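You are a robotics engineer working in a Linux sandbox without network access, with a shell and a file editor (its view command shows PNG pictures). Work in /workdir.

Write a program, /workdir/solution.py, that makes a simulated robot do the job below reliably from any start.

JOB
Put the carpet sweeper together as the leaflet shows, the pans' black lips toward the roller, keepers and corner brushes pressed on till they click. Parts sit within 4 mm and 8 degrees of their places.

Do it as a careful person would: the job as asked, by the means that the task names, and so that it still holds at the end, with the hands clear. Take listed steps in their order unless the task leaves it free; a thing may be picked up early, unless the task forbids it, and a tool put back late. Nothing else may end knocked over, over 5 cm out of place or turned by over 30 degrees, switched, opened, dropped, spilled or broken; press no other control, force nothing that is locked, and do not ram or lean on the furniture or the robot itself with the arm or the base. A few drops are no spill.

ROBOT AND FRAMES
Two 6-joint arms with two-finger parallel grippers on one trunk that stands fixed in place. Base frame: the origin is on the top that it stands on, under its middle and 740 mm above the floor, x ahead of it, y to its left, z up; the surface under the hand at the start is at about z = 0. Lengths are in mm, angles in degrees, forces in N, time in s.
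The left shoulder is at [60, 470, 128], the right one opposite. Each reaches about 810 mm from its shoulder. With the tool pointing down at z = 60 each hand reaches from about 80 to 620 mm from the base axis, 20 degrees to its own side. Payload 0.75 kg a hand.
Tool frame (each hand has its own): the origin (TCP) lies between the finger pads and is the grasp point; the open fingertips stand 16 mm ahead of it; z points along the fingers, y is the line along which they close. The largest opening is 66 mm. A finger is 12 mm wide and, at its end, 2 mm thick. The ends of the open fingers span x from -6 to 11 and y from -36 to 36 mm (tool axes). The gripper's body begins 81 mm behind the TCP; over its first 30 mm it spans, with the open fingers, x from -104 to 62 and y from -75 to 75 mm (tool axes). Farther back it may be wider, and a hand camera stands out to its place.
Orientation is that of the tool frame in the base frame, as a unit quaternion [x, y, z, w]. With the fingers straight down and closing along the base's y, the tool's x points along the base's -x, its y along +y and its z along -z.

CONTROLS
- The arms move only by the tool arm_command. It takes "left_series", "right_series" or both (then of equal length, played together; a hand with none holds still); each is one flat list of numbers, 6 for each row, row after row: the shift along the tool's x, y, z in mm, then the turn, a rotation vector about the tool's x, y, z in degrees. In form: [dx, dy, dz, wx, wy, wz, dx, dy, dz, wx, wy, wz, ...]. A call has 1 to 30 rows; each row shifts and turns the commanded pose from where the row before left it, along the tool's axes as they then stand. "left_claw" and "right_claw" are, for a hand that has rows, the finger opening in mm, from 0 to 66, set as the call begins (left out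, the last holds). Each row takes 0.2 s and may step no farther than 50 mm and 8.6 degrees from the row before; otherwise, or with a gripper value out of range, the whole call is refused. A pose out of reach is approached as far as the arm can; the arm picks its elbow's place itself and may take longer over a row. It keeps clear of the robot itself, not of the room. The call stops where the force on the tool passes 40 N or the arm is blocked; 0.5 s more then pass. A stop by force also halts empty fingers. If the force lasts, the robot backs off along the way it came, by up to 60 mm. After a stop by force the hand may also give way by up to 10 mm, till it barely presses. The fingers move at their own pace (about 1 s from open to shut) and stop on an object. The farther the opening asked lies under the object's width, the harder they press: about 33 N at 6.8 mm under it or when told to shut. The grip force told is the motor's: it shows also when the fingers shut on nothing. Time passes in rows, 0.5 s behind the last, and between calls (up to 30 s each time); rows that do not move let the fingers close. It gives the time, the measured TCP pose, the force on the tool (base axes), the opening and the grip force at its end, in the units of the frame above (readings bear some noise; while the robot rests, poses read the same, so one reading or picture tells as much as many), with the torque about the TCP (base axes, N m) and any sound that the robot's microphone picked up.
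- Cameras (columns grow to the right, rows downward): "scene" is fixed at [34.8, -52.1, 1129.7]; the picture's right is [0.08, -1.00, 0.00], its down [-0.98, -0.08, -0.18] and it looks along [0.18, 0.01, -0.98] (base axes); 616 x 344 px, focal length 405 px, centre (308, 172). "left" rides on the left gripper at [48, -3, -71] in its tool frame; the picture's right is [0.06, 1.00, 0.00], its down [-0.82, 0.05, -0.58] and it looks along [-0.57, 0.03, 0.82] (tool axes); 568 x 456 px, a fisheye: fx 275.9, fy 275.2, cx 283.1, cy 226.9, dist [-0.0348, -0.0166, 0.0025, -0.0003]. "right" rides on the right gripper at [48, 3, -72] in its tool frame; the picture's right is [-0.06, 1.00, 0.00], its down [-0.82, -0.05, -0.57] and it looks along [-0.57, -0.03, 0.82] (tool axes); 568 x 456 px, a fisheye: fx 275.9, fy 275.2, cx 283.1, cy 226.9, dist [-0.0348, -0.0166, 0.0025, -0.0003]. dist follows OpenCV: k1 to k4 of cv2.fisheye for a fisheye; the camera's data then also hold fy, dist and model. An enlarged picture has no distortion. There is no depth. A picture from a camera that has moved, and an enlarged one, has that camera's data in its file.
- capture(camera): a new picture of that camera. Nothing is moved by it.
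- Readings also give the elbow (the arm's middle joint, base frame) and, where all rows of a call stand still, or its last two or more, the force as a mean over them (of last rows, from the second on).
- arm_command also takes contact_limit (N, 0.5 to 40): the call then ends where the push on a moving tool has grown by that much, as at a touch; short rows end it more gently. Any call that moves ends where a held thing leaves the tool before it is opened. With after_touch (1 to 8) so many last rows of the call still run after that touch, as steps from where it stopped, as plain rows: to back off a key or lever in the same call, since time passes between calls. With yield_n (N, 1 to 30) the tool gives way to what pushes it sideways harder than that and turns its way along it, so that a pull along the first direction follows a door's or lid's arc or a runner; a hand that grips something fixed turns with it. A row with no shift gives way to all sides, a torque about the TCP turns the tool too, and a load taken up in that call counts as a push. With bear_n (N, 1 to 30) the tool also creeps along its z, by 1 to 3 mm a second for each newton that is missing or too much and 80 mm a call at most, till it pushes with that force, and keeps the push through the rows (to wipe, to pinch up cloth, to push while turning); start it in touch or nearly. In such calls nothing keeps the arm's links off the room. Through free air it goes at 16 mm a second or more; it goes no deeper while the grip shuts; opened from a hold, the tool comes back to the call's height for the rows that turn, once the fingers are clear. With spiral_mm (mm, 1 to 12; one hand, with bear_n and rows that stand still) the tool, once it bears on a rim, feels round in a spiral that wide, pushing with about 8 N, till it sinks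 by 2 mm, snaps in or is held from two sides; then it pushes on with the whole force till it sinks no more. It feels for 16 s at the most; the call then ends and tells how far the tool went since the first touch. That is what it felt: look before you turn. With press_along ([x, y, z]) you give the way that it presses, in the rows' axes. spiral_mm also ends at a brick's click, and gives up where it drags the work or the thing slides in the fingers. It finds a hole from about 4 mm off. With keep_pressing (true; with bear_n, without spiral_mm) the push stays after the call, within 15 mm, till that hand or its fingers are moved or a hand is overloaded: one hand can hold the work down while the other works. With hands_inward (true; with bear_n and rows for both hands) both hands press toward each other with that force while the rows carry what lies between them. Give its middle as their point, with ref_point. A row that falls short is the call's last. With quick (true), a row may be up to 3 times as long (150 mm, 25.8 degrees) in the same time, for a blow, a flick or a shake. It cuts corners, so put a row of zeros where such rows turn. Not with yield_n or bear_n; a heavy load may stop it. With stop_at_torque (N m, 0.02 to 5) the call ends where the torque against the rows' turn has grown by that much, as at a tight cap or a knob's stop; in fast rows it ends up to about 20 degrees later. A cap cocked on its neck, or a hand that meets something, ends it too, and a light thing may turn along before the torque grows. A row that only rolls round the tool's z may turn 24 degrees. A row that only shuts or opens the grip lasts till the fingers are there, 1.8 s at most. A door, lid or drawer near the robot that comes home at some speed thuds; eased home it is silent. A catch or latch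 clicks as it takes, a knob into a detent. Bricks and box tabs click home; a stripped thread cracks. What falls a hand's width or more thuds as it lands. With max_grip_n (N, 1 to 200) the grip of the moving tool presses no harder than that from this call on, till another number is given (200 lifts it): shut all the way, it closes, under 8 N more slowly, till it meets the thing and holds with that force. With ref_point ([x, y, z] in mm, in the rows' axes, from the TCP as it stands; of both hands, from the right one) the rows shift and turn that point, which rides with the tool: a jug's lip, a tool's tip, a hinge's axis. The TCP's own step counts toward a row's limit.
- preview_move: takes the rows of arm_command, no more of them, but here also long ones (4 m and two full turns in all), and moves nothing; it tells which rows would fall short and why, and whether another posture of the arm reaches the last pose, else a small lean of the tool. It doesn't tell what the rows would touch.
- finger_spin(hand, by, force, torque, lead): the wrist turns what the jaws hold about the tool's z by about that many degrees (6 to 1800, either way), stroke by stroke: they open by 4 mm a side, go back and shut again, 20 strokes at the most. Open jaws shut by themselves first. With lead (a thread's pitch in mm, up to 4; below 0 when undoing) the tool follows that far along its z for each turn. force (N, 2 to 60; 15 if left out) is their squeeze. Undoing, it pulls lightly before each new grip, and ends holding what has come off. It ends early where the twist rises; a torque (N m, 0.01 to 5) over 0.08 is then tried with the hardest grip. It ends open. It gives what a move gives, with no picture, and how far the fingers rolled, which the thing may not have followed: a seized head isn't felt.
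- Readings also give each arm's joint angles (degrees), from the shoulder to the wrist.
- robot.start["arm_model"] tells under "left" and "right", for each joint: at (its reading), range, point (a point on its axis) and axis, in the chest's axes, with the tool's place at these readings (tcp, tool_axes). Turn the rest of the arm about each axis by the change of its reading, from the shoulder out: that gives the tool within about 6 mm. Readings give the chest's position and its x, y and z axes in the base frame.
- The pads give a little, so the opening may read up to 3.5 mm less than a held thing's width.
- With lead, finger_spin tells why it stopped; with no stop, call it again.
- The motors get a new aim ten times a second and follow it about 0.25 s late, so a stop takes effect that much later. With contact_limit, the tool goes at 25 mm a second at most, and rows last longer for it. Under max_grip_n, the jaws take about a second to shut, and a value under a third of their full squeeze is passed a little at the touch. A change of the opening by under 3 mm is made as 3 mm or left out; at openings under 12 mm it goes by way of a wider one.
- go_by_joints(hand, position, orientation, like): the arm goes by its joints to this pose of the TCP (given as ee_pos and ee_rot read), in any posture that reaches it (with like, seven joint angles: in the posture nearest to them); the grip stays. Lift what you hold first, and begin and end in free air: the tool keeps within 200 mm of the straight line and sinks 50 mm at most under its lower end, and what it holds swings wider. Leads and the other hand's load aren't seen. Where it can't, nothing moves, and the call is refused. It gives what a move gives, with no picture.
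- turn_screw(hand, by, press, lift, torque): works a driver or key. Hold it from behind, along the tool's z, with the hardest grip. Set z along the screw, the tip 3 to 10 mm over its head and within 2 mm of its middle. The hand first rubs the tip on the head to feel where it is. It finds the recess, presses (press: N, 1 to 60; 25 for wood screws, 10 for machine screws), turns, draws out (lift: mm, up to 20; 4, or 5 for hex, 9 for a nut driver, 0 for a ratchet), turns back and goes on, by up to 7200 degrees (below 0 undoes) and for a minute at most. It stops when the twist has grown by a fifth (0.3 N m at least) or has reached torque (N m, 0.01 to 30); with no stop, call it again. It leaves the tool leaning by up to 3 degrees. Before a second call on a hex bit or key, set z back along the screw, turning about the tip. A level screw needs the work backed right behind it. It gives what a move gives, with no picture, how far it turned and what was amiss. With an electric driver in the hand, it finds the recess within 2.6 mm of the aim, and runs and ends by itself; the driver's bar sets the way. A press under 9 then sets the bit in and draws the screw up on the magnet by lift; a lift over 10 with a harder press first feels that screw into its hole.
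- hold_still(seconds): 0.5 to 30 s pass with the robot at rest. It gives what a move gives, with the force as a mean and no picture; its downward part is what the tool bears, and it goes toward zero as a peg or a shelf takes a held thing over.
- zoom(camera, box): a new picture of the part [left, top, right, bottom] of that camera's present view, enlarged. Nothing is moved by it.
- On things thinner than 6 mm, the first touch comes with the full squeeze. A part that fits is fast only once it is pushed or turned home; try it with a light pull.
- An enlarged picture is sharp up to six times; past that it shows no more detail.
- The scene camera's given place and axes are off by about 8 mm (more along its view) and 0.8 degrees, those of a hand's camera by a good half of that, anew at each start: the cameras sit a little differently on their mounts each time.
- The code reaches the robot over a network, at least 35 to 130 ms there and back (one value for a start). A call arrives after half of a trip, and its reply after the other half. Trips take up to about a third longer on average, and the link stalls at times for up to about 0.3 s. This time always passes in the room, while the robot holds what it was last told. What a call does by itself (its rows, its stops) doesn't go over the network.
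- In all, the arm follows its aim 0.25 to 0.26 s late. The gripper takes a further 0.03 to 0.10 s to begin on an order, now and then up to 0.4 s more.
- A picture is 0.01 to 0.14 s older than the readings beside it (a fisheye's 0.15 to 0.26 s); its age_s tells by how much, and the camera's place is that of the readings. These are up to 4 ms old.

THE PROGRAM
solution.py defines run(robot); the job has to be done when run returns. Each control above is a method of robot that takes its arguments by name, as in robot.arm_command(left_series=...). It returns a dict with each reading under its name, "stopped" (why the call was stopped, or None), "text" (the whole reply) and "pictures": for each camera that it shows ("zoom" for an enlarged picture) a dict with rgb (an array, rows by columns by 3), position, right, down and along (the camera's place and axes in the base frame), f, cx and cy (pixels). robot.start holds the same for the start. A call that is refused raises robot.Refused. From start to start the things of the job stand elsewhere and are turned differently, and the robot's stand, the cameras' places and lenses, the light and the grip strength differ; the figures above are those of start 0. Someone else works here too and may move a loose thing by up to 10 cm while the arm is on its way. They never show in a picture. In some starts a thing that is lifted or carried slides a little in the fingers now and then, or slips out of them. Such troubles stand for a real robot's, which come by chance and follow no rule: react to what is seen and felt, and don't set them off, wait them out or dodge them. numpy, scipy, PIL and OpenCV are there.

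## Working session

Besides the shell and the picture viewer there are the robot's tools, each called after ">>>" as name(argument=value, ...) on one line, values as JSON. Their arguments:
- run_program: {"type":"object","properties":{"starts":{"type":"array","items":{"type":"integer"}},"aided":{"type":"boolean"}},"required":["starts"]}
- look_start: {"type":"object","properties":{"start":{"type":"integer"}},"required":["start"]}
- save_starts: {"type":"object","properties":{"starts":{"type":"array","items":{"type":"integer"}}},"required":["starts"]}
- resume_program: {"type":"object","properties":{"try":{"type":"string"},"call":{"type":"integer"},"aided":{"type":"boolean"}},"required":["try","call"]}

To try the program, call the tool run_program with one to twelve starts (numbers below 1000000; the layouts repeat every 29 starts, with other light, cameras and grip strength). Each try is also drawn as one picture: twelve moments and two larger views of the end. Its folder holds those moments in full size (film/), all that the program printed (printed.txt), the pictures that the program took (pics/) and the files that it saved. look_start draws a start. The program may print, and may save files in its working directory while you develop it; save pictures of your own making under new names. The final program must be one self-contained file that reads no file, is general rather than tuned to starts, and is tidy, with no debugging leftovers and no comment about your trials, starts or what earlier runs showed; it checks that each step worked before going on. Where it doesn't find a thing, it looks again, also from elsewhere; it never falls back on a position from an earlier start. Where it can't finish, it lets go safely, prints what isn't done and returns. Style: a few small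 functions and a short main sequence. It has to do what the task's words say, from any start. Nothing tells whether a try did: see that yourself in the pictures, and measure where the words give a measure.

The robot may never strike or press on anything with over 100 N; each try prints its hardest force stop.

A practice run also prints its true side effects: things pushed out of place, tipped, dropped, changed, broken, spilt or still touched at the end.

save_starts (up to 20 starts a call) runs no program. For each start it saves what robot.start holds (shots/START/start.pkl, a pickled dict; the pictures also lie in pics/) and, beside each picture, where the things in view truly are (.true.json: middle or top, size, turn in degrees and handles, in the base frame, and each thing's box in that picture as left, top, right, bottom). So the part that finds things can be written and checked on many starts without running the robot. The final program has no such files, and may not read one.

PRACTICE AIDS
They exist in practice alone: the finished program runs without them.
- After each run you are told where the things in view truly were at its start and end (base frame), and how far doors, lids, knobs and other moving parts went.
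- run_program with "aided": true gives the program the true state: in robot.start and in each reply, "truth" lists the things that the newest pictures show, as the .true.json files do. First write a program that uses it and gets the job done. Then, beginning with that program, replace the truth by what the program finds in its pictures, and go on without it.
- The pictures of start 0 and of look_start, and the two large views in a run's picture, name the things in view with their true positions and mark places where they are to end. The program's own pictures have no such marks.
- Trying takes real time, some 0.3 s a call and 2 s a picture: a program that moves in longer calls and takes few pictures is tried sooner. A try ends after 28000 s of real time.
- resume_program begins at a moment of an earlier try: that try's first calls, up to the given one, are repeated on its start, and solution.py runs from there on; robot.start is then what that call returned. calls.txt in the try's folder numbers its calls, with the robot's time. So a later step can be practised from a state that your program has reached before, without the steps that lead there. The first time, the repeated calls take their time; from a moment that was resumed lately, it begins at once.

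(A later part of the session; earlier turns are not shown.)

```bash
cd /workdir; ls; ls dev; wc -l dev/p*_*.py; cat solution.py; cat dev/p1_geom.py dev/p2_shapes.py
```

```text
dev
out
pics
runs
shots
solution.py
start0
__pycache__
aid.py
base0.py
build.sh
col.py
ed.py
exp.py
fits.py
hooks.py
kin0.py
lay.py
lib.py
m_f.py
m_h.py
m_h2.py
m_h3.py
m_p.py
m_q.py
meas.py
mont.py
p1_geom.py
p2_shapes.py
p3_vision.py
p4_kin.py
p5_arm.py
p6_cal.py
p7_find.py
p8_plan.py
p9_job.py
rect0.py
refit.py
t1.py
t10.py
t11.py
t12.py
t13.py
t14.py
t15.py
t16.py
t17.py
t18.py
t19.py
t2.py
t20.py
t21.py
t22.py
t23.py
t24.py
t25.py
t3.py
t4.py
t5.py
t6.py
t7.py
t8.py
t9.py
viz.py
  143 dev/p1_geom.py
  131 dev/p2_shapes.py
  243 dev/p3_vision.py
   73 dev/p4_kin.py
  162 dev/p5_arm.py
   80 dev/p6_cal.py
   94 dev/p7_find.py
   95 dev/p8_plan.py
  303 dev/p9_job.py
 1324 total
import sys; sys.path.insert(0,'/workdir/dev')
import hooks,lib,aid,traceback
from lib import *
lib.DEBUG=1; lib.checkpoint=hooks.checkpoint
RESUME=None
def run(robot):
    robot=hooks.install(lib,robot); sys.stdout=open('out.txt','w',1)
    try:
        if RESUME: bench=hooks.restore(robot,*RESUME)
        else:
            bench=Bench(robot); calibrate(bench); views=bench.survey(); aid.aided_parts(bench,robot.start['truth'],views)
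        for kind in KINDS:
            for seat in range(len(kind.seats)):
                if not any(p.seat==seat for p in bench.of(kind)): fill_seat(bench,kind,seat)
        bench.use(None); print('DONE')
    except Exception: traceback.print_exc(file=sys.stdout)
    hooks.save(H=bench.housing,arms={h:(a.offsets,a.mount,a.camera) for h,a in bench.arms.items()}); sys.stdout=sys.__stdout__
import collections
import dataclasses
import functools
import itertools

import cv2
import numpy as np
from scipy import ndimage
from scipy.optimize import least_squares
from scipy.spatial import ConvexHull
from scipy.spatial.transform import Rotation

RNG = np.random.default_rng(0)
UP = np.array([0.0, 0.0, 1.0])


# ---------------------------------------------------------------- poses (4 x 4; mm, degrees)

def frame(p=(0, 0, 0), R=None):
    T = np.eye(4)
    T[:3, 3] = p
    if R is not None:
        T[:3, :3] = R
    return T


def turn(x=0.0, y=0.0, z=0.0):
    return frame(R=Rotation.from_rotvec([x, y, z], degrees=True).as_matrix())


def shift(x=0.0, y=0.0, z=0.0):
    return frame((x, y, z))


def step(v):
    """The pose change made of a shift and a rotation vector."""
    return shift(*v[:3]) @ turn(*v[3:])


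def unstep(T):
    return np.r_[T[:3, 3], Rotation.from_matrix(T[:3, :3]).as_rotvec(degrees=True)]


def inv(T):
    return frame(-T[:3, :3].T @ T[:3, 3], T[:3, :3].T)


def apply(T, points):
    return np.asarray(points, float) @ T[:3, :3].T + T[:3, 3]


def norm(v):
    return np.linalg.norm(v, axis=-1)


def unit(v):
    return v / np.maximum(norm(v), 1e-9)[..., None]


def heading(v):
    return np.degrees(np.arctan2(v[1], v[0]))


def wrap(angle, period=360.0):
    return (angle + period / 2) % period - period / 2


# ---------------------------------------------------------------- shapes made of convex solids

def box(xs, ys, zs):
    return np.array(list(itertools.product(xs, ys, zs)), float)


def rod(axis, profile, sides=24):
    """A solid of revolution; the profile lists (place along the axis, radius)."""
    angles = np.arange(sides) * 2 * np.pi / sides
    points = [(r * np.cos(a), r * np.sin(a), h) for h, r in profile for a in angles]
    return np.roll(points, axis + 1, axis=1)


def mirrored(*solids):
    """Each solid in all four quadrants (once where it is symmetric itself)."""
    found = {}
    for points, sx, sy in itertools.product(solids, (1, -1), (1, -1)):
        copy = points * [sx, sy, 1]
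        found[frozenset(map(tuple, copy.round(3)))] = copy
    return list(found.values())


class Shape:
    """Solids by colour, with points along their edges to be matched in pictures.

    An edge point has its place p, its direction t and the normals a and b of the faces that meet there."""

    def __init__(self, spacing=3.0, marks=(), **solids):
        planes, edges, self.solids = [], [], []
        self.paints = np.array([colour for colour, group in solids.items() for _ in group])
        for colour, group in solids.items():
            for points in group:
                hull = ConvexHull(points)
                planes.append(np.unique(hull.equations.round(5), axis=0))
                edges += [(*e, colour, False) for e in self.edges_of(hull, spacing)]
                self.solids.append(points)
        edges += [(p, np.cross(UP, dark), UP, unit(UP + 0.6 * dark), colour, True) for p, dark in marks]
        self.planes = np.vstack(planes)
        self.first = np.cumsum([0] + [len(p) for p in planes[:-1]])
        self.edges = p, _, a, b, _, marked = list(map(np.array, zip(*edges)))
        inward_a, inward_b = unit(a * (a * b).sum(1)[:, None] - b), unit(b * (a * b).sum(1)[:, None] - a)
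        self.keep(marked | ~self.contains(p + 0.1 * a + 0.3 * inward_a) & ~self.contains(p + 0.1 * b + 0.3 * inward_b))

    def keep(self, which):
        self.edges = self.p, self.t, self.a, self.b, self.colour, self.marked = [v[which] for v in self.edges]
        self.sharp = (self.a * self.b).sum(1) < 0.9

    @staticmethod
    def edges_of(hull, spacing):
        for i, j in zip(np.repeat(np.arange(len(hull.simplices)), 3), hull.neighbors.ravel()):
            a, b = hull.equations[i, :3], hull.equations[j, :3]
            if i < j and a @ b < 0.9999:
                p, q = hull.points[np.intersect1d(hull.simplices[i], hull.simplices[j])]
                n = max(1, int(norm(q - p) / spacing))
                for f in (np.arange(n) + 0.5) / n:
                    yield p + f * (q - p), unit(q - p), a, b

    def distance(self, points):
        """Roughly how far points lie outside the shape (below 0 inside)."""
        height = points @ self.planes[:, :3].T + self.planes[:, 3]
        return np.maximum.reduceat(height, self.first, axis=1).min(1)

    def contains(self, points):
        return self.distance(points) < 0

    def hides(self, points, eye, margin=0.0, colours=None):
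        """Whether the shape (or what it has of each point's colour) stands between the eye and the points."""
        h0 = (points + 0.6 * unit(eye - points)) @ self.planes[:, :3].T + self.planes[:, 3] - margin
        h1 = self.planes[:, :3] @ eye + self.planes[:, 3] - margin
        slope = h1 - h0
        slope[np.abs(slope) < 1e-9] = 1e-9
        cross = -h0 / slope
        enter = np.maximum.reduceat(np.where(slope < 0, cross, 0), self.first, axis=1)
        leave = np.minimum.reduceat(np.where(slope > 0, cross, 1), self.first, axis=1)
        crossed = np.maximum(enter, 0) < np.minimum(leave, 1)
        return (crossed if colours is None else crossed & (colours[:, None] == self.paints)).any(1)


# ---------------------------------------------------------------- the things (z up; origin: see each)

def tooth(x0, x1, ys, z0, bevel0=1.4, bevel1=1.4):
    """A piece of the housing's wall between two slots with bevelled mouths."""
    return np.vstack([box((x0, x1), ys, (z0, 41.4)), box((x0 + bevel0, x1 - bevel1), ys, (44,))])


def make_housing():
    """Origin on the table under its middle; x along the rails, y along the roller."""
    rail, wall = (84, 96), (126, 130)
    return Shape(4.0, red=mirrored(
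        box((-110, 110), (-130, 130), (0, 4)), box((105.5, 110), (-126, 126), (4, 43.6)),
        box((-110, 110), wall, (4, 33)), tooth(-48.4, 48.4, wall, 33), tooth(55.6, 110, wall, 33, bevel1=0),
        box((-105.5, 105.5), rail, (4, 25.6)), box((-27, 27), rail, (25.6, 34.8)), box((33, 105.5), rail, (25.6, 33)),
        tooth(3.6, 27, rail, 34.8), tooth(33, 48.4, rail, 33), tooth(55.6, 76.8, rail, 33),
        tooth(83.4, 105.5, rail, 33, bevel1=0),
        box((76.8, 83.4), (84, 86.6), (33, 42.2)), box((76.8, 83.4), (93.5, 96), (33, 42.2)),
        box((82.5, 105.5), (96, 126), (4, 37.1)), rod(2, [(37.1, 3.5), (45.9, 3.5), (47.3, 2.3)], 8) + [92.5, 111, 0]),
        rubber=mirrored(box((110, 114), (-120, 120), (8, 20))))


HOUSING = make_housing()

# The robot's mast and the feet of its arms.
FIXTURES = [rod(2, [(0, radius), (height, radius)]) + [x, y, 0] for x, y, radius, height in (
    (0, 0, 48, 25), (0, 0, 28, 900), (60, 470, 108, 25), (60, 470, 78, 200), (60, -470, 108, 25), (60, -470, 78, 200))]

# In the tool's axes, with the gripper shut: the end of one finger, all of it, and the body with its camera.
FINGER_END = np.vstack([box((-1.7, 8.6), (0.1, 0.2), (16,)), box((-13.9, 16), (3.2, 15), (-20,))])
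FINGER = Shape(6.0, dark=[np.vstack([FINGER_END, box((-26, 33), (4, 29), (-55,))])])
BODY = Shape(30.0, dark=[box((-22, 27), (-80, 80), (-107, -76)), box((38, 66), (-14, 14), (-100, -71)),
                         box((-120, -60), (-30, 30), (-150, -100))])
FINGERTIPS = np.array([3.5, 0, 16])
MIRROR = np.diag([1.0, -1.0, 1.0, 1.0])
OPEN = 66.0


@functools.cache
def hand_points(opening):
    finger = np.vstack([FINGER.p, FINGER_END]) + [0, opening / 2, 0]
    return np.vstack([finger, finger * [1, -1, 1], BODY.p, *BODY.solids])


Grip = collections.namedtuple("Grip", "tool width cost")


def grips(across, width, height, slides=(0,), leans=range(-50, 51, 10), cost=0.0):
    """Ways to hold a part from above between two faces that look along its x or y, the fingertips at a height.

    The hand may lean about the line of its jaws, and slide towards its camera."""
    first = 90 if across == "x" else 0
    return [Grip(turn(z=yaw) @ turn(y=180) @ shift(slide, 0, -height - 5 * abs(np.sin(np.radians(lean))))
                 @ turn(y=lean) @ shift(*-FINGERTIPS), width, cost)
            for yaw in (first, first + 180) for slide in slides for lean in leans]


@dataclasses.dataclass(eq=False)
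class Kind:
    """A kind of part. Its origin is its middle, its long side lies along y, and z is up when it is fitted."""
    name: str
    shape: Shape
    colour: str  # the colour, level, length and width of the patch that it makes from above
    level: float
    length: tuple
    width: tuple
    seats: list  # where it belongs, in the housing's axes
    depth: float  # how far above its seat it first meets the housing
    grips: list
    rests: list  # how it may stand or lie
    round_about: int = None  # the axis about which it is round
    reversible: bool = True  # whether a half turn about z leaves it the same
    stands: bool = True  # whether it stays upright on a table
    studs: tuple = ()  # where to press on it to make it click

    def __post_init__(self):
        self.turns = np.array([turn(z=a) for a in (0, 180)[:1 + self.reversible]])
        self.free = np.ones(3)
        if self.round_about:
            self.free[self.round_about] = 0.02
            spins = [turn(*a * np.eye(3)[self.round_about]) for a in range(0, 360, 15)]
            self.turns = np.array([a @ b for a in self.turns for b in spins])
        self.rests = [shift(z=-apply(r, np.vstack(self.shape.solids))[:, 2].min()) @ r for r in self.rests]

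    def spread(self, pose, moves, turns):
        """How far a pose may be off, put from the axes in which the pose is given into the part's own."""
        share = pose[:3, :3] ** 2
        return np.r_[moves @ share, turns @ share * self.free]


UPRIGHT, ON_SIDES, CORNERS = [np.eye(4)], [turn(y=90), turn(y=-90)], list(itertools.product((1, -1), (-1, 1)))
# The rings of tufts on a corner brush: points on their rims, each with the way to the dark gap beside it.
TUFTS = [(11.5 * UP + (2.68 * ring + 0.72 * way) * out, way * out) for ring, way in (
    (1, 1), (2, -1), (2, 1), (3, -1), (3, 1), (4, -1)) for out in rod(2, [(0, 1)], 7 * ring)]

ROLLER = Kind(
    "roller", Shape(steel=[rod(1, [(-82, 9.5), (82, 9.5)]), rod(1, [(-95, 3), (95, 3)], 12)],
                    bristles=[rod(1, [(-77.5, 20.7), (77.5, 20.7)])]),
    "dark", 32, (140, 215), (28, 65), [shift(z=37.8)], 9.2, grips("x", 42, -9, slides=(28,)), UPRIGHT, round_about=1)
COMB = Kind(
    "comb", Shape(yellow=[box((-2.5, 2.5), (-95, 95), (-7.7, 9.2)), box((-2.5, 2.5), (-15, 15), (9.2, 24.5)),
                          box((-1.75, 1.75), (-80, 80), (-24.5, -7.7))]),
    "yellow", 35, (130, 230), (2, 65), [shift(x, 0, 35.2) for x in (30, -30)], 16.5,
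    grips("x", 5, 12.5) + grips("y", 30, 15, leans=(-45, 45), cost=4), UPRIGHT + ON_SIDES, stands=False)
PAN = Kind(
    "pan", Shape(white=[box((-31, 31), (-82.5, 82.5), (8.5, 11.5)), box((-3.8, 3.8), (-24.5, 24.5), (11.5, 26)),
                        box((28, 31), (-82.5, 82.5), (-26, 8.5)), box((-31, 28), (79, 82.5), (-25, 8.5)),
                        box((-31, 28), (-82.5, -79), (-25, 8.5))],
                 dark=[box((-29.7, -20), (-80, 80), (11.5, 11.9))]),
    "white", 40, (130, 215), (35, 85), [turn(z=a) @ shift(73, 0, 30) for a in (0, 180)], 40, grips("x", 7.6, 15),
    [turn(), turn(z=180)], reversible=False)
BRUSH = Kind(
    "corner brush", Shape(1.5, TUFTS, olive=[rod(2, [(-11.5, 11), (2.5, 11)]), rod(2, [(2.5, 10), (11.5, 11.2)])]),
    "olive", 22, (14, 48), (11, 36), [shift(92.5 * x, 111 * y, 48.6) for x, y in CORNERS], 11, grips("x", 22, -0.5),
    UPRIGHT + [turn(z=a) @ turn(x=90) for a in range(0, 360, 45)], round_about=2, reversible=False,
    studs=[(0, 0, 11.5)])
WHEEL = Kind(
    "wheel", Shape(2.0, dark=[rod(1, [(-7, 23.5), (-5.5, 25), (5.5, 25), (7, 23.5)])],
                   white=[rod(1, [(-7.5, 17), (7.5, 17)]), rod(1, [(-13.5, 5), (-11.5, 7), (11.5, 7), (13.5, 5)], 12)],
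                   steel=[rod(1, [(-21, 3), (21, 3)], 12)]),
    "dark", 40, (35, 75), (8, 62), [shift(52 * x, 111 * y, 36) for x, y in CORNERS], 15,
    grips("y", 14, 13, leans=(0,)) + grips("x", 50, -4, cost=3),
    [turn(z=90), turn()] + [turn(z=a) @ turn(x=56) for a in range(0, 360, 45)], round_about=1)
KEEPER = Kind(
    "keeper", Shape(blue=[box((-6, 6), (-88, 88), (-2.1, 2.8)), box((-5.75, 5.75), (-16, 16), (2.8, 11.5))]
                    + mirrored(rod(2, [(-11.5, 2.9), (-2.1, 2.9)], 12) + [0, 80, 0])),
    "blue", 14, (110, 220), (4, 42), [shift(0, y, 46.1) @ turn(z=90) for y in (90, -90)], 9.4,
    grips("x", 11.5, 4) + [g._replace(tool=shift(z=7.5) @ g.tool) for g in grips(
        "y", 32, -3, leans=(-90, -45, 45, 90), cost=2)], UPRIGHT + ON_SIDES, studs=[(0, y, 2.8) for y in (-76, 76)])
KINDS = [ROLLER, COMB, PAN, BRUSH, WHEEL, KEEPER]  # in the leaflet's order
```

```bash
cd /workdir; cat dev/p3_vision.py dev/p4_kin.py
```

```text
# ---------------------------------------------------------------- pictures

GAMMA = 1.0
WOOD = np.array([0.14, -0.23])  # log red / green and log blue / green of the table top


def ramp(x, low, high):
    return np.clip((x - low) / (high - low), 0, 1)


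class Picture:
    """Maps of how much each pixel has of a colour; the table's wood tells the colour cast."""

    def __init__(self, rgb):
        self.smooth = cv2.GaussianBlur(rgb.astype(np.float32), (0, 0), 0.8)
        log = np.log(self.smooth + 4)
        a, b, self.light = log[..., 0] - log[..., 1], log[..., 2] - log[..., 1], log[..., 1]
        wood = (self.light > 4.6) & (self.smooth.max(2) < 250) & (a > 0) & (a < 0.3) & (b < -0.12) & (b > -0.45)
        self.a, self.b, self.cast, self.maps, self.wood_share = a, b, np.zeros(2), {}, wood.mean()
        if wood.any():
            self.balance(np.array([np.median(a[wood]), np.median(b[wood])]) - WOOD)

    def balance(self, cast):
        self.a += self.cast[0] - cast[0]
        self.b += self.cast[1] - cast[1]
        self.cast = cast

    def colour(self, name):
        if name not in self.maps:
            self.maps[name] = self.colour_map(name).astype(np.float32)
        return self.maps[name]

    def colour_map(self, name):
        a, b, light = self.a, self.b, self.light
        if name == "red":
            return ramp(a + 0.6 * b, 0.08, 0.3)
        if name == "yellow":
            return ramp(-b - 0.8 * a, 0.2, 0.4) * ramp(light, 4.0, 4.5) * ramp(a, -0.15, -0.05)
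        if name == "blue":
            return ramp(b - a, 0.3, 0.6)
        if name == "olive":
            return ramp(-b - 1.5 * a, 0.12, 0.32) * ramp(-b, 0, 0.1)
        if name == "white":
            return ramp(light, 4.6, 5.5) * ramp(np.hypot(a, b), 0.2, 0.1)
        if name == "wood":
            return ramp(np.hypot(a - WOOD[0], b - WOOD[1]), 0.16, 0.08) * ramp(light, 4.2, 4.6)
        if name == "bristles":
            return cv2.morphologyEx(self.colour("dark"), cv2.MORPH_CLOSE, np.ones((7, 7)))
        return ramp(light, 5.0, 3.9) * ramp(a, 0.5, 0.25)


class View(Picture):
    """A picture with its camera; `hidden` lists what is known to stand in the way."""

    def __init__(self, picture):
        super().__init__(picture["rgb"])
        self.rgb, self.tone, self.hidden = picture["rgb"], (self.smooth + 25) ** GAMMA / GAMMA, []
        self.size = np.array(self.rgb.shape[1::-1])
        self.f = np.array([picture["f"], picture.get("fy", picture["f"])])
        self.centre = np.array([picture["cx"], picture["cy"]]) - 0.5
        self.dist = picture.get("dist")
        u, _, v = np.linalg.svd(np.array([picture["right"], picture["down"], picture["along"]]).T)
        self.pose = frame(picture["position"], u @ v)

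    def project(self, points):
        """Pixels of points given in the camera's own axes."""
        if self.dist is None:
            return points[:, :2] / np.maximum(points[:, 2:], 1) * self.f + self.centre
        r = np.maximum(norm(points[:, :2]), 1e-9)
        angle = np.arctan2(r, points[:, 2])
        bent = np.minimum(angle, 1.4)
        radius = angle * np.polyval([*self.dist[::-1], 1], bent ** 2)
        return points[:, :2] * (radius / r)[:, None] * self.f + self.centre

    def pixels(self, points):
        return self.project(apply(inv(self.pose), points))

    def rays(self, pixels):
        """Directions in the base frame in which pixels look."""
        xy = (np.asarray(pixels, float) - self.centre) / self.f
        if self.dist is None:
            return unit(np.c_[xy, np.ones(len(xy))]) @ self.pose[:3, :3].T
        angle = radius = norm(xy)
        for _ in range(6):
            angle = radius / np.polyval([*self.dist[::-1], 1], np.minimum(angle, 1.4) ** 2)
        return np.c_[unit(xy) * np.sin(angle)[:, None], np.cos(angle)] @ self.pose[:3, :3].T

    def on_level(self, pixels, z):
        rays, eye = self.rays(pixels), self.pose[:3, 3]
        return eye + rays * ((z - eye[2]) / np.minimum(rays[:, 2], -1e-3))[:, None]

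    def shows(self, pixels, border=4):
        inside = ((pixels > border) & (pixels < self.size - 1 - border)).all(1)
        return inside if self.dist is None else inside & (norm(pixels - self.centre) < 280 - border)


def sample(image, pixels):
    pixels = pixels.astype(np.float32)
    return cv2.remap(image, pixels[..., 0], pixels[..., 1], cv2.INTER_LINEAR, borderMode=cv2.BORDER_REPLICATE)


# ---------------------------------------------------------------- fitting a shape to pictures

class Edges:
    """Those edge points of a shape at a pose that a view shows, and how they move with the pose."""

    def __init__(self, shape, pose, view, others):
        self.view = view
        eye = apply(inv(pose), view.pose[:3, 3])
        sight = unit(eye - shape.p)
        face_a, face_b = (sight * shape.a).sum(1), (sight * shape.b).sum(1)
        keep = np.where(shape.sharp, np.maximum(face_a, face_b) > 0.08, face_a * face_b < 0)
        keep &= view.shows(view.pixels(apply(pose, shape.p))) & ~(shape.marked & (norm(eye) > 235))
        i = np.flatnonzero(keep)
        i = i[::len(i) // 900 + 1]
        i = i[~shape.hides(shape.p[i], eye)]
        for other, at, margin in others + view.hidden:
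            i = i[~other.hides(apply(inv(at) @ pose, shape.p[i]), apply(inv(at), view.pose[:3, 3]), margin)]
        self.points, self.colour = shape.p[i], shape.colour[i]
        self.crease = np.minimum(face_a[i], face_b[i]) > 0.08
        up = pose[2, :3]
        a_leads = np.where(self.crease, (shape.a[i] - shape.b[i]) @ up > 0, face_a[i] > face_b[i])[:, None]
        main, second = np.where(a_leads, shape.a[i], shape.b[i]), np.where(a_leads, shape.b[i], shape.a[i])
        self.lit = self.crease & ((main - second) @ up > 0.45) | shape.marked[i]
        outward = unit(np.cross(shape.t[i], sight[i]))
        along_main = main * (main * second).sum(1)[:, None] - second
        outward *= -np.sign((outward * along_main).sum(1))[:, None]
        self.outline = ~shape.hides(self.points + 1.5 * outward - 400 * sight[i], eye, colours=self.colour)
        self.fuzz = np.where(self.colour == "bristles", 4, 1)
        self.trust = min(1, 100 / max(len(i), 1)) / self.fuzz ** 2
        self.move(pose)
        along = unit(view.pixels(apply(pose, self.points + 0.1 * shape.t[i])) - self.px)
        self.normal = along[:, ::-1] * [1, -1]
        out = view.pixels(apply(pose, self.points + 0.1 * outward)) - self.px
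        self.normal *= np.sign((self.normal * out).sum(1))[:, None]

    def move(self, pose):
        to_camera = inv(self.view.pose) @ pose
        self.px = self.view.project(apply(to_camera, self.points))
        moved = [self.view.project(apply(to_camera @ nudge, self.points)) for nudge in NUDGES]
        self.flow = (np.stack(moved, -1) - self.px[..., None]) / 0.01

    def across(self):
        return np.einsum("nk,nkj->nj", self.normal, self.flow)

    def outline_score(self, changes, blur):
        """For each change of pose, how well the shape's colours end along its outline."""
        total = np.zeros(len(changes))
        chosen = np.flatnonzero(self.outline)
        chosen = chosen[::len(chosen) // 150 + 1]
        for name in set(self.colour[chosen]) - {"rubber", "steel"}:
            i = chosen[self.colour[chosen] == name]
            key = name, blur
            if key not in self.view.maps:
                self.view.maps[key] = cv2.GaussianBlur(self.view.colour(name), (0, 0), blur)
            px = self.px[i] + np.einsum("nkj,mj->mnk", self.flow[i], changes, optimize=True)
            gap = self.normal[i] * blur
            total += (sample(self.view.maps[key], px - gap) - sample(self.view.maps[key], px + gap)).sum(1)
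        return total / max(len(chosen), 1)

    def find_steps(self, reach):
        """Along each normal: where the picture changes as that edge would make it, and how clearly."""
        self.offsets = np.arange(-reach - 2, reach + 2.1, 0.5)
        line = self.px[:, None] + self.normal[:, None] * self.offsets[:, None]
        side = self.normal[:, None, ::-1] * [1.5, -1.5]
        tone = sum(sample(self.view.tone, line + k * side) for k in (-1, 0, 1)) / 3
        change = np.gradient(tone, axis=1) * 2
        rise, steep = norm(change), norm(change / tone / GAMMA)
        member = np.ones_like(steep)
        for name in set(self.colour) - {"rubber", "steel"}:
            member[self.colour == name] = sample(self.view.colour(name), line[self.colour == name])
        inner, outer = np.roll(member, 3, 1), np.roll(member, -3, 1)
        weight = steep / (steep + 0.06) * ramp(steep, 0.015, 0.035) * (0.3 + 0.7 * ramp(inner, 0, 0.6))
        weight *= np.where(self.outline[:, None] & (inner < outer - 0.05), 0.2, 1)
        weight *= np.where(self.lit[:, None] & (change.sum(2) > 0), 0.3, 1)
        before, after = np.roll(rise, 1, 1), np.roll(rise, -1, 1)
        self.weight = weight * (rise >= before) * (rise > after) * (np.abs(self.offsets) <= reach)
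        self.place = self.offsets + 0.25 * (before - after) / np.minimum(before - 2 * rise + after, -1e-6)

    def step_score(self, changes, blur):
        near = np.exp(-0.5 * ((self.offsets[:, None] - self.offsets) / blur) ** 2).astype(np.float32)
        i = np.arange(len(self.px))[::len(self.px) // 300 + 1]
        table = (self.weight[i, None, :] * near).max(2) / self.fuzz[i, None] ** 2
        index = np.rint((changes @ self.across()[i].T - self.offsets[0]) * 2).astype(int)
        return table[np.arange(len(i)), index.clip(0, len(self.offsets) - 1)].mean(1)

    def nearest_steps(self, change, width):
        miss = (self.place - (self.across() @ change)[:, None]) / self.fuzz[:, None]
        weight = self.weight * np.exp(-0.5 * (miss / width) ** 2)
        rows, best = np.arange(len(miss)), weight.argmax(1)
        return self.place[rows, best], weight[rows, best]


NUDGES = [step(0.01 * v) for v in np.eye(6)]


def search(score, edge_sets, mean, spread, prior, blurs):
    """Narrows a cloud of pose changes down on the best score; the picture is blurred to match the cloud."""
    across = np.vstack([e.across() for e in edge_sets])
    cov = np.diag(spread ** 2)
    for _ in range(8):
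        cloud = RNG.multivariate_normal(mean, cov, 500, method="eigh")
        width = np.sqrt(np.median(np.einsum("ni,ij,nj->n", across, cov, across)))
        blur = min(blurs, key=lambda b: abs(np.log(2.5 * b / max(width, 0.1))))
        value = sum(score(e, cloud, blur) for e in edge_sets) - 0.004 * (((cloud - prior[0]) / prior[1]) ** 2).sum(1)
        best = cloud[np.argsort(-value)[:40]]
        mean, cov = best.mean(0), 0.85 * np.cov(best.T) + 0.15 * cov
    return mean


def fit(shape, guess, spread, views, others=(), rough=True):
    """The pose near the guess at which the shape matches the views, and the share of its edges that are found.

    The spread tells how far the guess may be off, along and about the shape's axes."""
    spread, others, pose = np.asarray(spread, float), list(others), guess

    def look():
        return [e for e in (Edges(shape, pose, view, others) for view in views) if len(e.px) >= 8]

    for scale in (1.0, 0.4) if rough else ():
        sets = [e for e in look() if e.outline.sum() >= 8]
        if sets:
            prior = unstep(inv(pose) @ guess), spread
            pose = pose @ step(search(Edges.outline_score, sets, np.zeros(6), scale * spread, prior, (1.5, 3, 6, 12)))
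    for reach in (7, 3):
        sets = look()
        if not sets:
            return guess, 0.0
        for e in sets:
            e.find_steps(reach)
        back, change = unstep(inv(pose) @ guess), np.zeros(6)
        across = np.vstack([e.across() for e in sets])
        if reach > 3:
            cloud = np.minimum(spread, 2.5 / np.sqrt((across ** 2).mean(0) + 1e-9))
            change = search(Edges.step_score, sets, change, cloud, (back, spread), (0.7, 1.2, 2))
        for width in (1.5, 1.2, 1.0, 0.8, 0.8):
            place, weight = map(np.concatenate, zip(*[e.nearest_steps(change, width) for e in sets]))
            weighted = across.T * weight * np.concatenate([e.trust for e in sets])
            change = np.linalg.solve(weighted @ across + np.diag(spread ** -2), weighted @ place + back / spread ** 2)
        pose = pose @ step(change)
    return pose, float((weight > 0.15).sum() / max(len(weight), 20))


# ---------------------------------------------------------------- the arms' geometry

SIDE = {"left": 1, "right": -1}
UPPER, FORE, HAND = np.array([59.5, 0, 300.0]), 300.0, 199.7
LIMITS = np.array([[-170, -100, 22, -170, 12, -170], [170, 68, 174, 170, 122, 170]])
STIFFNESS = np.array([4.8, 4.8, 4.0, 1.2, 1.2, 1.2])  # N m per degree that a joint is held back


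def shoulder(side):
    return np.array([60.0, 470.0 * SIDE[side], 128.0])


def links(side, q):
    """The frames behind each of the six joints; the last one is the tool's."""
    T, frames = frame(shoulder(side)), []
    for move in (turn(z=q[0]), turn(y=q[1]), frame(UPPER) @ turn(y=q[2]), shift(z=FORE) @ turn(z=q[3]),
                 turn(y=q[4]), turn(z=q[5]) @ shift(z=HAND)):
        T = T @ move
        frames.append(T)
    return frames


def forward(side, q):
    return links(side, q)[-1]


def wrist_from_shoulder(side, tools):
    return tools[..., :3, 3] - HAND * tools[..., :3, 2] - shoulder(side)


def joints_for(side, tools):
    """The joint angles (elbow up) for tool poses; the arm is stretched if a pose lies too far out."""
    x, y, z = np.moveaxis(wrist_from_shoulder(side, tools), -1, 0)
    out, upper, crank = np.hypot(x, y), norm(UPPER), np.arctan2(UPPER[0], UPPER[2])
    bend = np.arccos(np.clip((out ** 2 + z ** 2 - upper ** 2 - FORE ** 2) / (2 * upper * FORE), -1, 1))
    slope = np.arctan2(out, z) - np.arctan2(FORE * np.sin(bend), upper + FORE * np.cos(bend)) + bend
    swing = np.arctan2(y, x)
    along = np.stack([np.cos(swing) * np.sin(slope), np.sin(swing) * np.sin(slope), np.cos(slope)], -1)
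    across = np.stack([-np.sin(swing), np.cos(swing), 0 * swing], -1)
    R = np.stack([np.cross(across, along), across, along], -2) @ tools[..., :3, :3]
    return np.degrees(np.stack([swing, slope - bend - crank, bend + crank, np.arctan2(R[..., 1, 2], R[..., 0, 2]),
                                np.arccos(R[..., 2, 2].clip(-1, 1)), np.arctan2(R[..., 2, 1], -R[..., 2, 0])], -1))


def strain(side, tools):
    """How ill an arm is suited to work at tool poses: 0 is easy, 100 and more is out of the question."""
    q = joints_for(side, tools)
    reach = norm(wrist_from_shoulder(side, tools) + 40 * UP)
    elbow = UPPER[0] * np.cos(np.radians(q[..., 1])) + UPPER[2] * np.sin(np.radians(q[..., 1]))
    overhang = np.maximum(elbow * np.sin(np.radians(q[..., 0])) * SIDE[side], -elbow / 2) * (elbow < 0)
    room = np.minimum(q - LIMITS[0], LIMITS[1] - q).min(-1)
    return (3 * ramp(reach, 520, 590) ** 2 + ramp(room, 20, 5) + ramp(overhang, 0, 50)
            + 100 * ((reach > 590) | (room < 5) | (overhang > 50)))


def within_reach(side, tool, reach=580):
    """The pose, drawn back towards the shoulder as far as the arm needs it."""
    while norm(wrist := wrist_from_shoulder(side, tool)) > reach:
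        tool = shift(*-3 * unit(wrist[:2])) @ tool
    return tool


def downward(p, yaw=0.0, pitch=0.0, roll=0.0):
    """A tool pose with the fingers down; at yaw 0 the camera is on the robot's side of them."""
    return frame(p) @ turn(z=yaw) @ turn(y=180) @ turn(y=pitch) @ turn(x=roll)


def facing(side, target, depth, lean=0.0, sway=0.0, spin=0.0):
    """A tool pose from which the hand's camera sees a point."""
    pose = frame(target) @ turn(z=heading(target - shoulder(side))) @ turn(y=180 - lean) @ turn(x=sway) @ turn(z=spin)
    return within_reach(side, pose @ shift(-15, 0, -depth), 560)
```

```bash
cd /workdir; cat dev/p5_arm.py dev/p6_cal.py dev/p7_find.py
```

```text
# ---------------------------------------------------------------- moving an arm

class Setback(Exception):
    """A step did not come off; the reason is the message."""


class GiveUp(Exception):
    """The job cannot be finished; the reason is the message."""


def offset(tool, goal, point):
    """How far a point of the hand has to go to a goal, and its turn about the vertical as the way of a part's end."""
    return np.r_[apply(goal, point) - apply(tool, point), 1.6 * unstep(goal @ inv(tool))[5]]


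class Arm:
    """One arm, spoken to in true poses: it makes up for the joints' offsets and friction."""

    def __init__(self, robot, side):
        self.robot, self.side, self.reading = robot, side, robot.start
        self.offsets, self.mount = np.zeros(6), np.zeros(6)
        first = View(robot.start["pictures"][side])
        self.camera, self.cast, self.wood_share = inv(self.read_pose()) @ first.pose, first.cast, first.wood_share
        self.command = self.read_pose()
        self.learnt, self.heard = np.zeros((3, 6)), []

    def read_pose(self):
        rotation = Rotation.from_quat(self.reading[self.side + "_ee_rot"]).as_matrix()
        return frame(self.reading[self.side + "_ee_pos"], rotation)

    def joints(self):
        return joints_for(self.side, self.read_pose()) + self.offsets

    def tool(self):
        return forward(self.side, self.joints())

    def opening(self):
        return self.reading[self.side + "_opening"]

    def eye(self, read_joints):
        return forward(self.side, read_joints + self.offsets) @ step(self.mount) @ self.camera

    def look(self):
        view = View(self.robot.capture(camera=self.side)["pictures"][self.side])
        if view.wood_share > self.wood_share:
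            self.cast, self.wood_share = view.cast, view.wood_share
        view.balance(self.cast)
        view.read_joints = joints_for(self.side, view.pose @ inv(self.camera))
        view.opening = self.opening()
        return self.place_view(view)

    def place_view(self, view):
        view.pose, view.tool = self.eye(view.read_joints), forward(self.side, view.read_joints + self.offsets)
        view.hidden = [(FINGER, view.tool @ side @ shift(y=view.opening / 2), 1.0) for side in (np.eye(4), MIRROR)]
        return view

    def aim(self, q, way):
        """The command that brings the joints to q, each going its way (1, -1, or 0 to stay stuck)."""
        out = norm(forward(self.side, q)[:2, 3] - shoulder(self.side)[:2])
        sag = np.array([0, -0.0024 * out, -0.5, 0, 0, 0])
        friction = np.array([0.22, 0.1 + 0.0013 * out, 0.6, 0.22, 0.25, 0.3])
        learnt = np.where(way == 0, self.learnt[1:].mean(0), self.learnt[way, range(6)])
        return forward(self.side, q - self.offsets + sag + friction * way + learnt)

    def tie(self):
        """Makes the command known, after a start or a stop."""
        self.command = self.read_pose()
        self.reading = self.robot.go_by_joints(hand=self.side, position=self.command[:3, 3].tolist(),
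                                               orientation=self.reading[self.side + "_ee_rot"])

    def send(self, poses, opening=None, **options):
        rows = []
        for pose in poses:
            change = unstep(inv(self.command) @ pose)
            pieces = int(max(norm(change[:3]) / 48, norm(change[3:]) / 8.3)) + 1
            for left in range(pieces, 0, -1):
                rows.append(unstep(inv(self.command) @ pose) / left)
                self.command = self.command @ step(rows[-1])
        if opening is not None:
            options[self.side + "_claw"] = float(opening)
        for i in range(0, len(rows), 30):
            series = {self.side + "_series": np.ravel(rows[i:i + 30]).tolist()}
            self.reading = self.robot.arm_command(**series, **options)
            self.heard.append(self.reading.get("heard") or "")
            if DEBUG and self.heard[-1]: print('  HEARD', self.heard[-1])
            if reason := self.reading["stopped"]:
                self.tie()
                raise Setback(reason)

    def follow(self, path, learn=True, rest=False, **options):
        """Moves through a list of joint angles."""
        ways = np.diff([self.joints(), *path], axis=0)
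        ways = (np.sign(ways) * (np.abs(ways) > 0.02)).astype(int)
        poses = [self.aim(q, way) for q, way in zip(path, ways)]
        self.send(poses + poses[-1:] * (1 + rest) + [self.aim(path[-1], 0 * ways[-1])] * rest, **options)
        if learn:
            self.learnt[ways[-1], range(6)] += 0.25 * np.clip(path[-1] - self.joints(), -0.5, 0.5)

    def route(self, start, goal, pace=35.0):
        """Joint angles from pose to pose: straight if they are near, else swinging round the shoulder."""
        a, b = joints_for(self.side, start), joints_for(self.side, goal)
        length = norm(goal[:3, 3] - start[:3, 3])
        count = int(max(length / pace, np.abs(b - a).max() / 7)) + 1
        path = []
        for f in np.arange(1, count + 1) / count:
            pose = forward(self.side, a + f * (b - a))
            first = 0 if length < 150 else 2
            pose[first:3, 3] = (start + f * (goal - start))[first:3, 3]
            path.append(joints_for(self.side, pose))
        return path

    def move(self, *goals, pace=35.0, **options):
        poses = [self.tool(), *goals]
        self.follow([q for a, b in zip(poses, poses[1:]) for q in self.route(a, b, pace)], **options)

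    def effects(self, point):
        """How a point of the hand shifts, and the hand turns about the vertical, per degree of each joint."""
        q, tool = self.joints(), self.tool()
        return np.array([offset(tool, forward(self.side, q + 0.1 * joint), point) / 0.1 for joint in np.eye(6)])

    def nudge(self, error, point, joints):
        """The change of these joints that takes up an error; without the shoulder, the height is left as it is."""
        rows = [0, 1, 2, 3] if 1 in joints else [0, 1, 3]
        effect, change = self.effects(point)[joints][:, rows], np.zeros(6)
        change[joints] = np.linalg.solve(effect @ effect.T + 0.05 * np.eye(len(joints)), effect @ error[rows])
        change[joints] *= np.abs(change[joints]) * norm(effect) > 0.3
        return change

    def settle(self, goal, point, tolerance=0.5):
        """Brings a point of the hand to where the goal has it, in small steps of the wrist, which sticks least."""
        for _ in range(8):
            error = offset(self.tool(), goal, point)
            level = abs(error[2]) < 2 * tolerance
            if level and max(norm(error[:2]), abs(error[3])) < tolerance:
                return
            if norm(error) > 4.5:
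                self.move(goal, rest=True)
            else:
                self.follow([self.joints() + self.nudge(error, point, [1, 3, 4, 5][int(level):])], rest=True)

    def lower(self, drop, point):
        """Goes straight down, or till the hand or its load meets something.

        The shoulder alone leads at first, as joints that break loose one after the other would swerve."""
        q, first = self.joints(), self.nudge(np.array([0, 0, -min(drop, 8), 0]), point, [1, 3, 4, 5])
        rest = self.route(forward(self.side, q + first), shift(z=-drop) @ self.tool(), 4) if drop > 8 else []
        try:
            self.follow([q + first * f for f in (0.3, 0.65, 1)] + rest, learn=False, contact_limit=10)
        except Setback as why:
            if DEBUG: print('  touch', self.reading[self.side + '_force'])

    def press(self, force):
        """Pushes straight down with the fingertips, and eases off again."""
        q, lean = self.joints(), -force * np.degrees(self.effects(FINGERTIPS)[:, 2]) / 1000 / STIFFNESS
        for shares in ((0.4, 0.8, 1, 1, 1), (0.5, 0.15)):
            self.send([self.aim(q + share * lean, np.zeros(6, int)) for share in shares])
            if DEBUG: print('  push', force, offset(forward(self.side, q), self.tool(), FINGERTIPS).round(1), self.reading[self.side + '_force'])

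    def set_fingers(self, opening):
        self.send([self.command], opening)


# ---------------------------------------------------------------- calibration

def outlines(view, mask, z, least=12):
    """For each patch of a mask, its outline as it would lie on a level."""
    contours, _ = cv2.findContours(mask.astype(np.uint8), cv2.RETR_EXTERNAL, cv2.CHAIN_APPROX_NONE)
    return [view.on_level(c[:, 0], z) for c in contours if cv2.contourArea(c) >= least]


def rectangle(points):
    """Middle, heading of the long side, length and width of the smallest rectangle round points."""
    middle, (a, b), angle = cv2.minAreaRect(points[:, :2].astype(np.float32))
    return np.array(middle), angle + 90 * (b > a), max(a, b), min(a, b)


def find_housing(view):
    """The housing's pose in a view that shows a good part of it, or None."""
    best, best_share = None, 0.4
    for points in outlines(view, view.colour("red") > 0.5, 30, 300):
        middle, angle, length, width = rectangle(points)
        if 150 < length < 420 and 100 < middle[0] < 560 and abs(middle[1]) < 350:
            for quarter in (0, 90):
                guess = shift(*middle) @ turn(z=wrap(angle + quarter, 180))
                pose, share = fit(HOUSING, guess, [25, 25, 12, 1.5, 1.5, 5], [view])
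                if share > best_share:
                    best, best_share = shift(*pose[:2, 3]) @ turn(z=heading(pose[:2, 0])), share
    return best


def fit_mount(arm, views):
    """Where the camera sits on the hand, from the open fingers' ends in its pictures."""
    end = FINGER_END + [0, OPEN / 2, 0]
    ends = Shape(1.0, dark=[end, end * [1, -1, 1]])
    ends.keep(ends.p[:, 2] > -19)
    for view in views:
        view.pose, view.hidden = arm.camera, []
    pose, share = max((fit(ends, np.eye(4), [5, 5, 5, 0.5, 0.5, 0.5], views) for _ in range(3)), key=lambda f: f[1])
    arm.mount = unstep(inv(pose))
    return pose, share


def solve_offsets(sightings, fingers, housing):
    """Sets the arms' offsets so that all sightings of the housing agree; gives its pose and their misses."""
    arms = list(fingers)

    def use(x):
        for arm, part in zip(arms, x[3:].reshape(-1, 12)):
            arm.offsets, arm.mount = part[:6], part[6:]
        return shift(*x[:2]) @ turn(z=x[2])

    def misses(x):
        back = inv(use(x))
        return np.array([unstep(back @ arm.eye(q) @ seen) * [1, 1, 1, 3, 3, 3] for arm, q, seen in sightings])

    def cost(x):
        return np.concatenate([misses(x).ravel() / 0.5] + [
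            np.r_[arm.offsets / 3, arm.mount / [6, 6, 6, 0.6, 0.6, 0.6],
                  unstep(step(arm.mount) @ fingers[arm]) / [0.3, 0.2, 0.4, 0.7, 0.7, 0.4]] for arm in arms])

    start = np.concatenate([housing[:2, 3], [heading(housing[:2, 0])]] + [np.r_[a.offsets, a.mount] for a in arms])
    x = least_squares(cost, start, loss="soft_l1", f_scale=2, x_scale="jac", max_nfev=25).x
    return use(x), norm(misses(x))


SIGHTS = [(15, 0, 0, 200), (30, 15, -45, 140), (5, -15, -95, 130), (0, 0, -40, 110), (5, 15, 20, 140),
          (30, 0, 80, 130), (20, -20, 30, 190)]  # lean, sway, spin and depth of the looks at the housing


def sight_housing(arm, housing):
    """Looks at the housing from several sides; gives the sightings and where the fingers show."""
    sightings, views, sign = [], [], SIDE[arm.side]
    for lean, sway, spin, depth in SIGHTS:
        arm.move(facing(arm.side, apply(housing, [0, 0, 30]), depth, lean, sign * sway, sign * spin))
        views.append(arm.look())
        pose, share = fit(HOUSING, housing, [20, 20, 12, 3, 3, 4], views[-1:])
        if share > 0.5:
            sightings.append((arm, views[-1].read_joints, inv(views[-1].pose) @ pose))
            housing = shift(*pose[:2, 3]) @ turn(z=heading(pose[:2, 0]))
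    return sightings, fit_mount(arm, views[::2])[0]


# ---------------------------------------------------------------- finding the parts

CELL, CORNER, EXTENT = 2.0, np.array([-120.0, -740.0]), np.array([820.0, 1400.0])  # the mapped part of the table


@dataclasses.dataclass(eq=False)
class Part:
    kind: Kind
    pose: np.ndarray
    seat: int = None  # which of its kind's seats it lies in
    clicked: bool = False


def from_above(views, colour, level):
    """How much of a colour the views show at each cell of a level; the view from most nearly above counts most."""
    grid = np.stack(np.meshgrid(*(np.arange(a, a + b, CELL) for a, b in zip(CORNER, EXTENT)), level, indexing="ij"), -1)
    points, total, weights = grid.reshape(-1, 3), 0, 1e-5
    for view in views:
        clear = 1 - silhouette(view, view.hidden)
        clear[int(0.66 * len(clear)):] = 0
        pixels = view.pixels(points)
        weight = (unit(view.pose[:3, 3] - points)[:, 2] ** 24 * view.shows(pixels)).reshape(grid.shape[:2])
        pixels = pixels.reshape(*weight.shape, 2)
        weight *= sample(cv2.erode(clear, np.ones((11, 11))), pixels)
        total, weights = total + weight * sample(view.colour(colour), pixels), weights + weight
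    return total / weights


def silhouette(view, things):
    mask = np.zeros(view.size[::-1], np.uint8)
    for shape, pose, _ in things:
        for points in shape.solids:
            outline = cv2.convexHull((8 * view.pixels(apply(pose, points))).clip(-3e4, 3e4).astype(np.int32))
            cv2.fillConvexPoly(mask, outline, 1, shift=3)
    return mask


def patches(kind, views):
    """Poses on the table, y along the longer side, of patches that have the colour and size of a kind of part."""
    mask = (from_above(views, kind.colour, kind.level) > 0.45).astype(np.uint8)
    mask = cv2.morphologyEx(mask, cv2.MORPH_CLOSE, np.ones((3, 3)))
    for contour in cv2.findContours(mask, cv2.RETR_EXTERNAL, cv2.CHAIN_APPROX_NONE)[0]:
        middle, angle, length, width = rectangle(CORNER + CELL * contour[:, 0, ::-1])
        if kind.length[0] < length + CELL < kind.length[1] and kind.width[0] < width + CELL < kind.width[1]:
            yield shift(*middle) @ turn(z=angle + 90)


def best_views(views, point, count=2):
    """The views that show a point from nearest."""
    def shown(view):
        clear = not any(s.hides(apply(inv(at), [point]), apply(inv(at), view.pose[:3, 3]), 5)[0]
                        for s, at, _ in view.hidden)
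        return clear and view.shows(view.pixels([point]), 15)[0]
    return sorted(filter(shown, views), key=lambda view: norm(view.pose[:3, 3] - point))[:count]


def likeness(kind, pose, views):
    """How well the part's outline in the views covers the pixels of its colour there (0 to 1)."""
    both = either = 1e-6
    for view in views:
        drawn = silhouette(view, [(kind.shape, pose, 0)])
        near = (cv2.dilate(drawn, np.ones((13, 13))) > 0) & (silhouette(view, view.hidden) == 0)
        colour, inside = view.colour(kind.colour)[near], drawn[near]
        both, either = both + (colour * inside).sum(), either + np.maximum(colour, inside).sum()
    return both / (either + 1)


def recognise(kind, patch, views):
    """How well a part of this kind explains a patch, and the pose in which it does so best."""
    views, best = best_views(views, patch[:3, 3] + 20 * UP), (0.0, patch)
    for rest in kind.rests:
        guess = shift(z=3) @ patch @ rest
        pose, share = fit(kind.shape, guess, kind.spread(guess, (6, 6, 3), (1.5, 1.5, 6)), views)
        score = share * likeness(kind, pose, views)
        if score > best[0]:
            best = score, pose
    return best


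def spot(bench, kind, views):
    """Adds the missing parts of a kind that the views show to the bench; tells whether all are known now."""
    def new(pose):
        near = norm(pose[:2, 3] - np.array([p.pose[:2, 3] for p in bench.of(kind)] + [[0, 0]]))
        return near.min() > 22

    found = [recognise(kind, patch, views) for patch in patches(kind, views) if new(patch)]
    if DEBUG: print(' spot', kind.name, [(round(s, 2), p[:3, 3].round().tolist()) for s, p in found])
    for score, pose in sorted(found, key=lambda find: -find[0]):
        if score > 0.15 and new(pose) and len(bench.of(kind)) < len(kind.seats):
            bench.parts.append(Part(kind, pose))
    return len(bench.of(kind)) == len(kind.seats)
DEBUG=0
```

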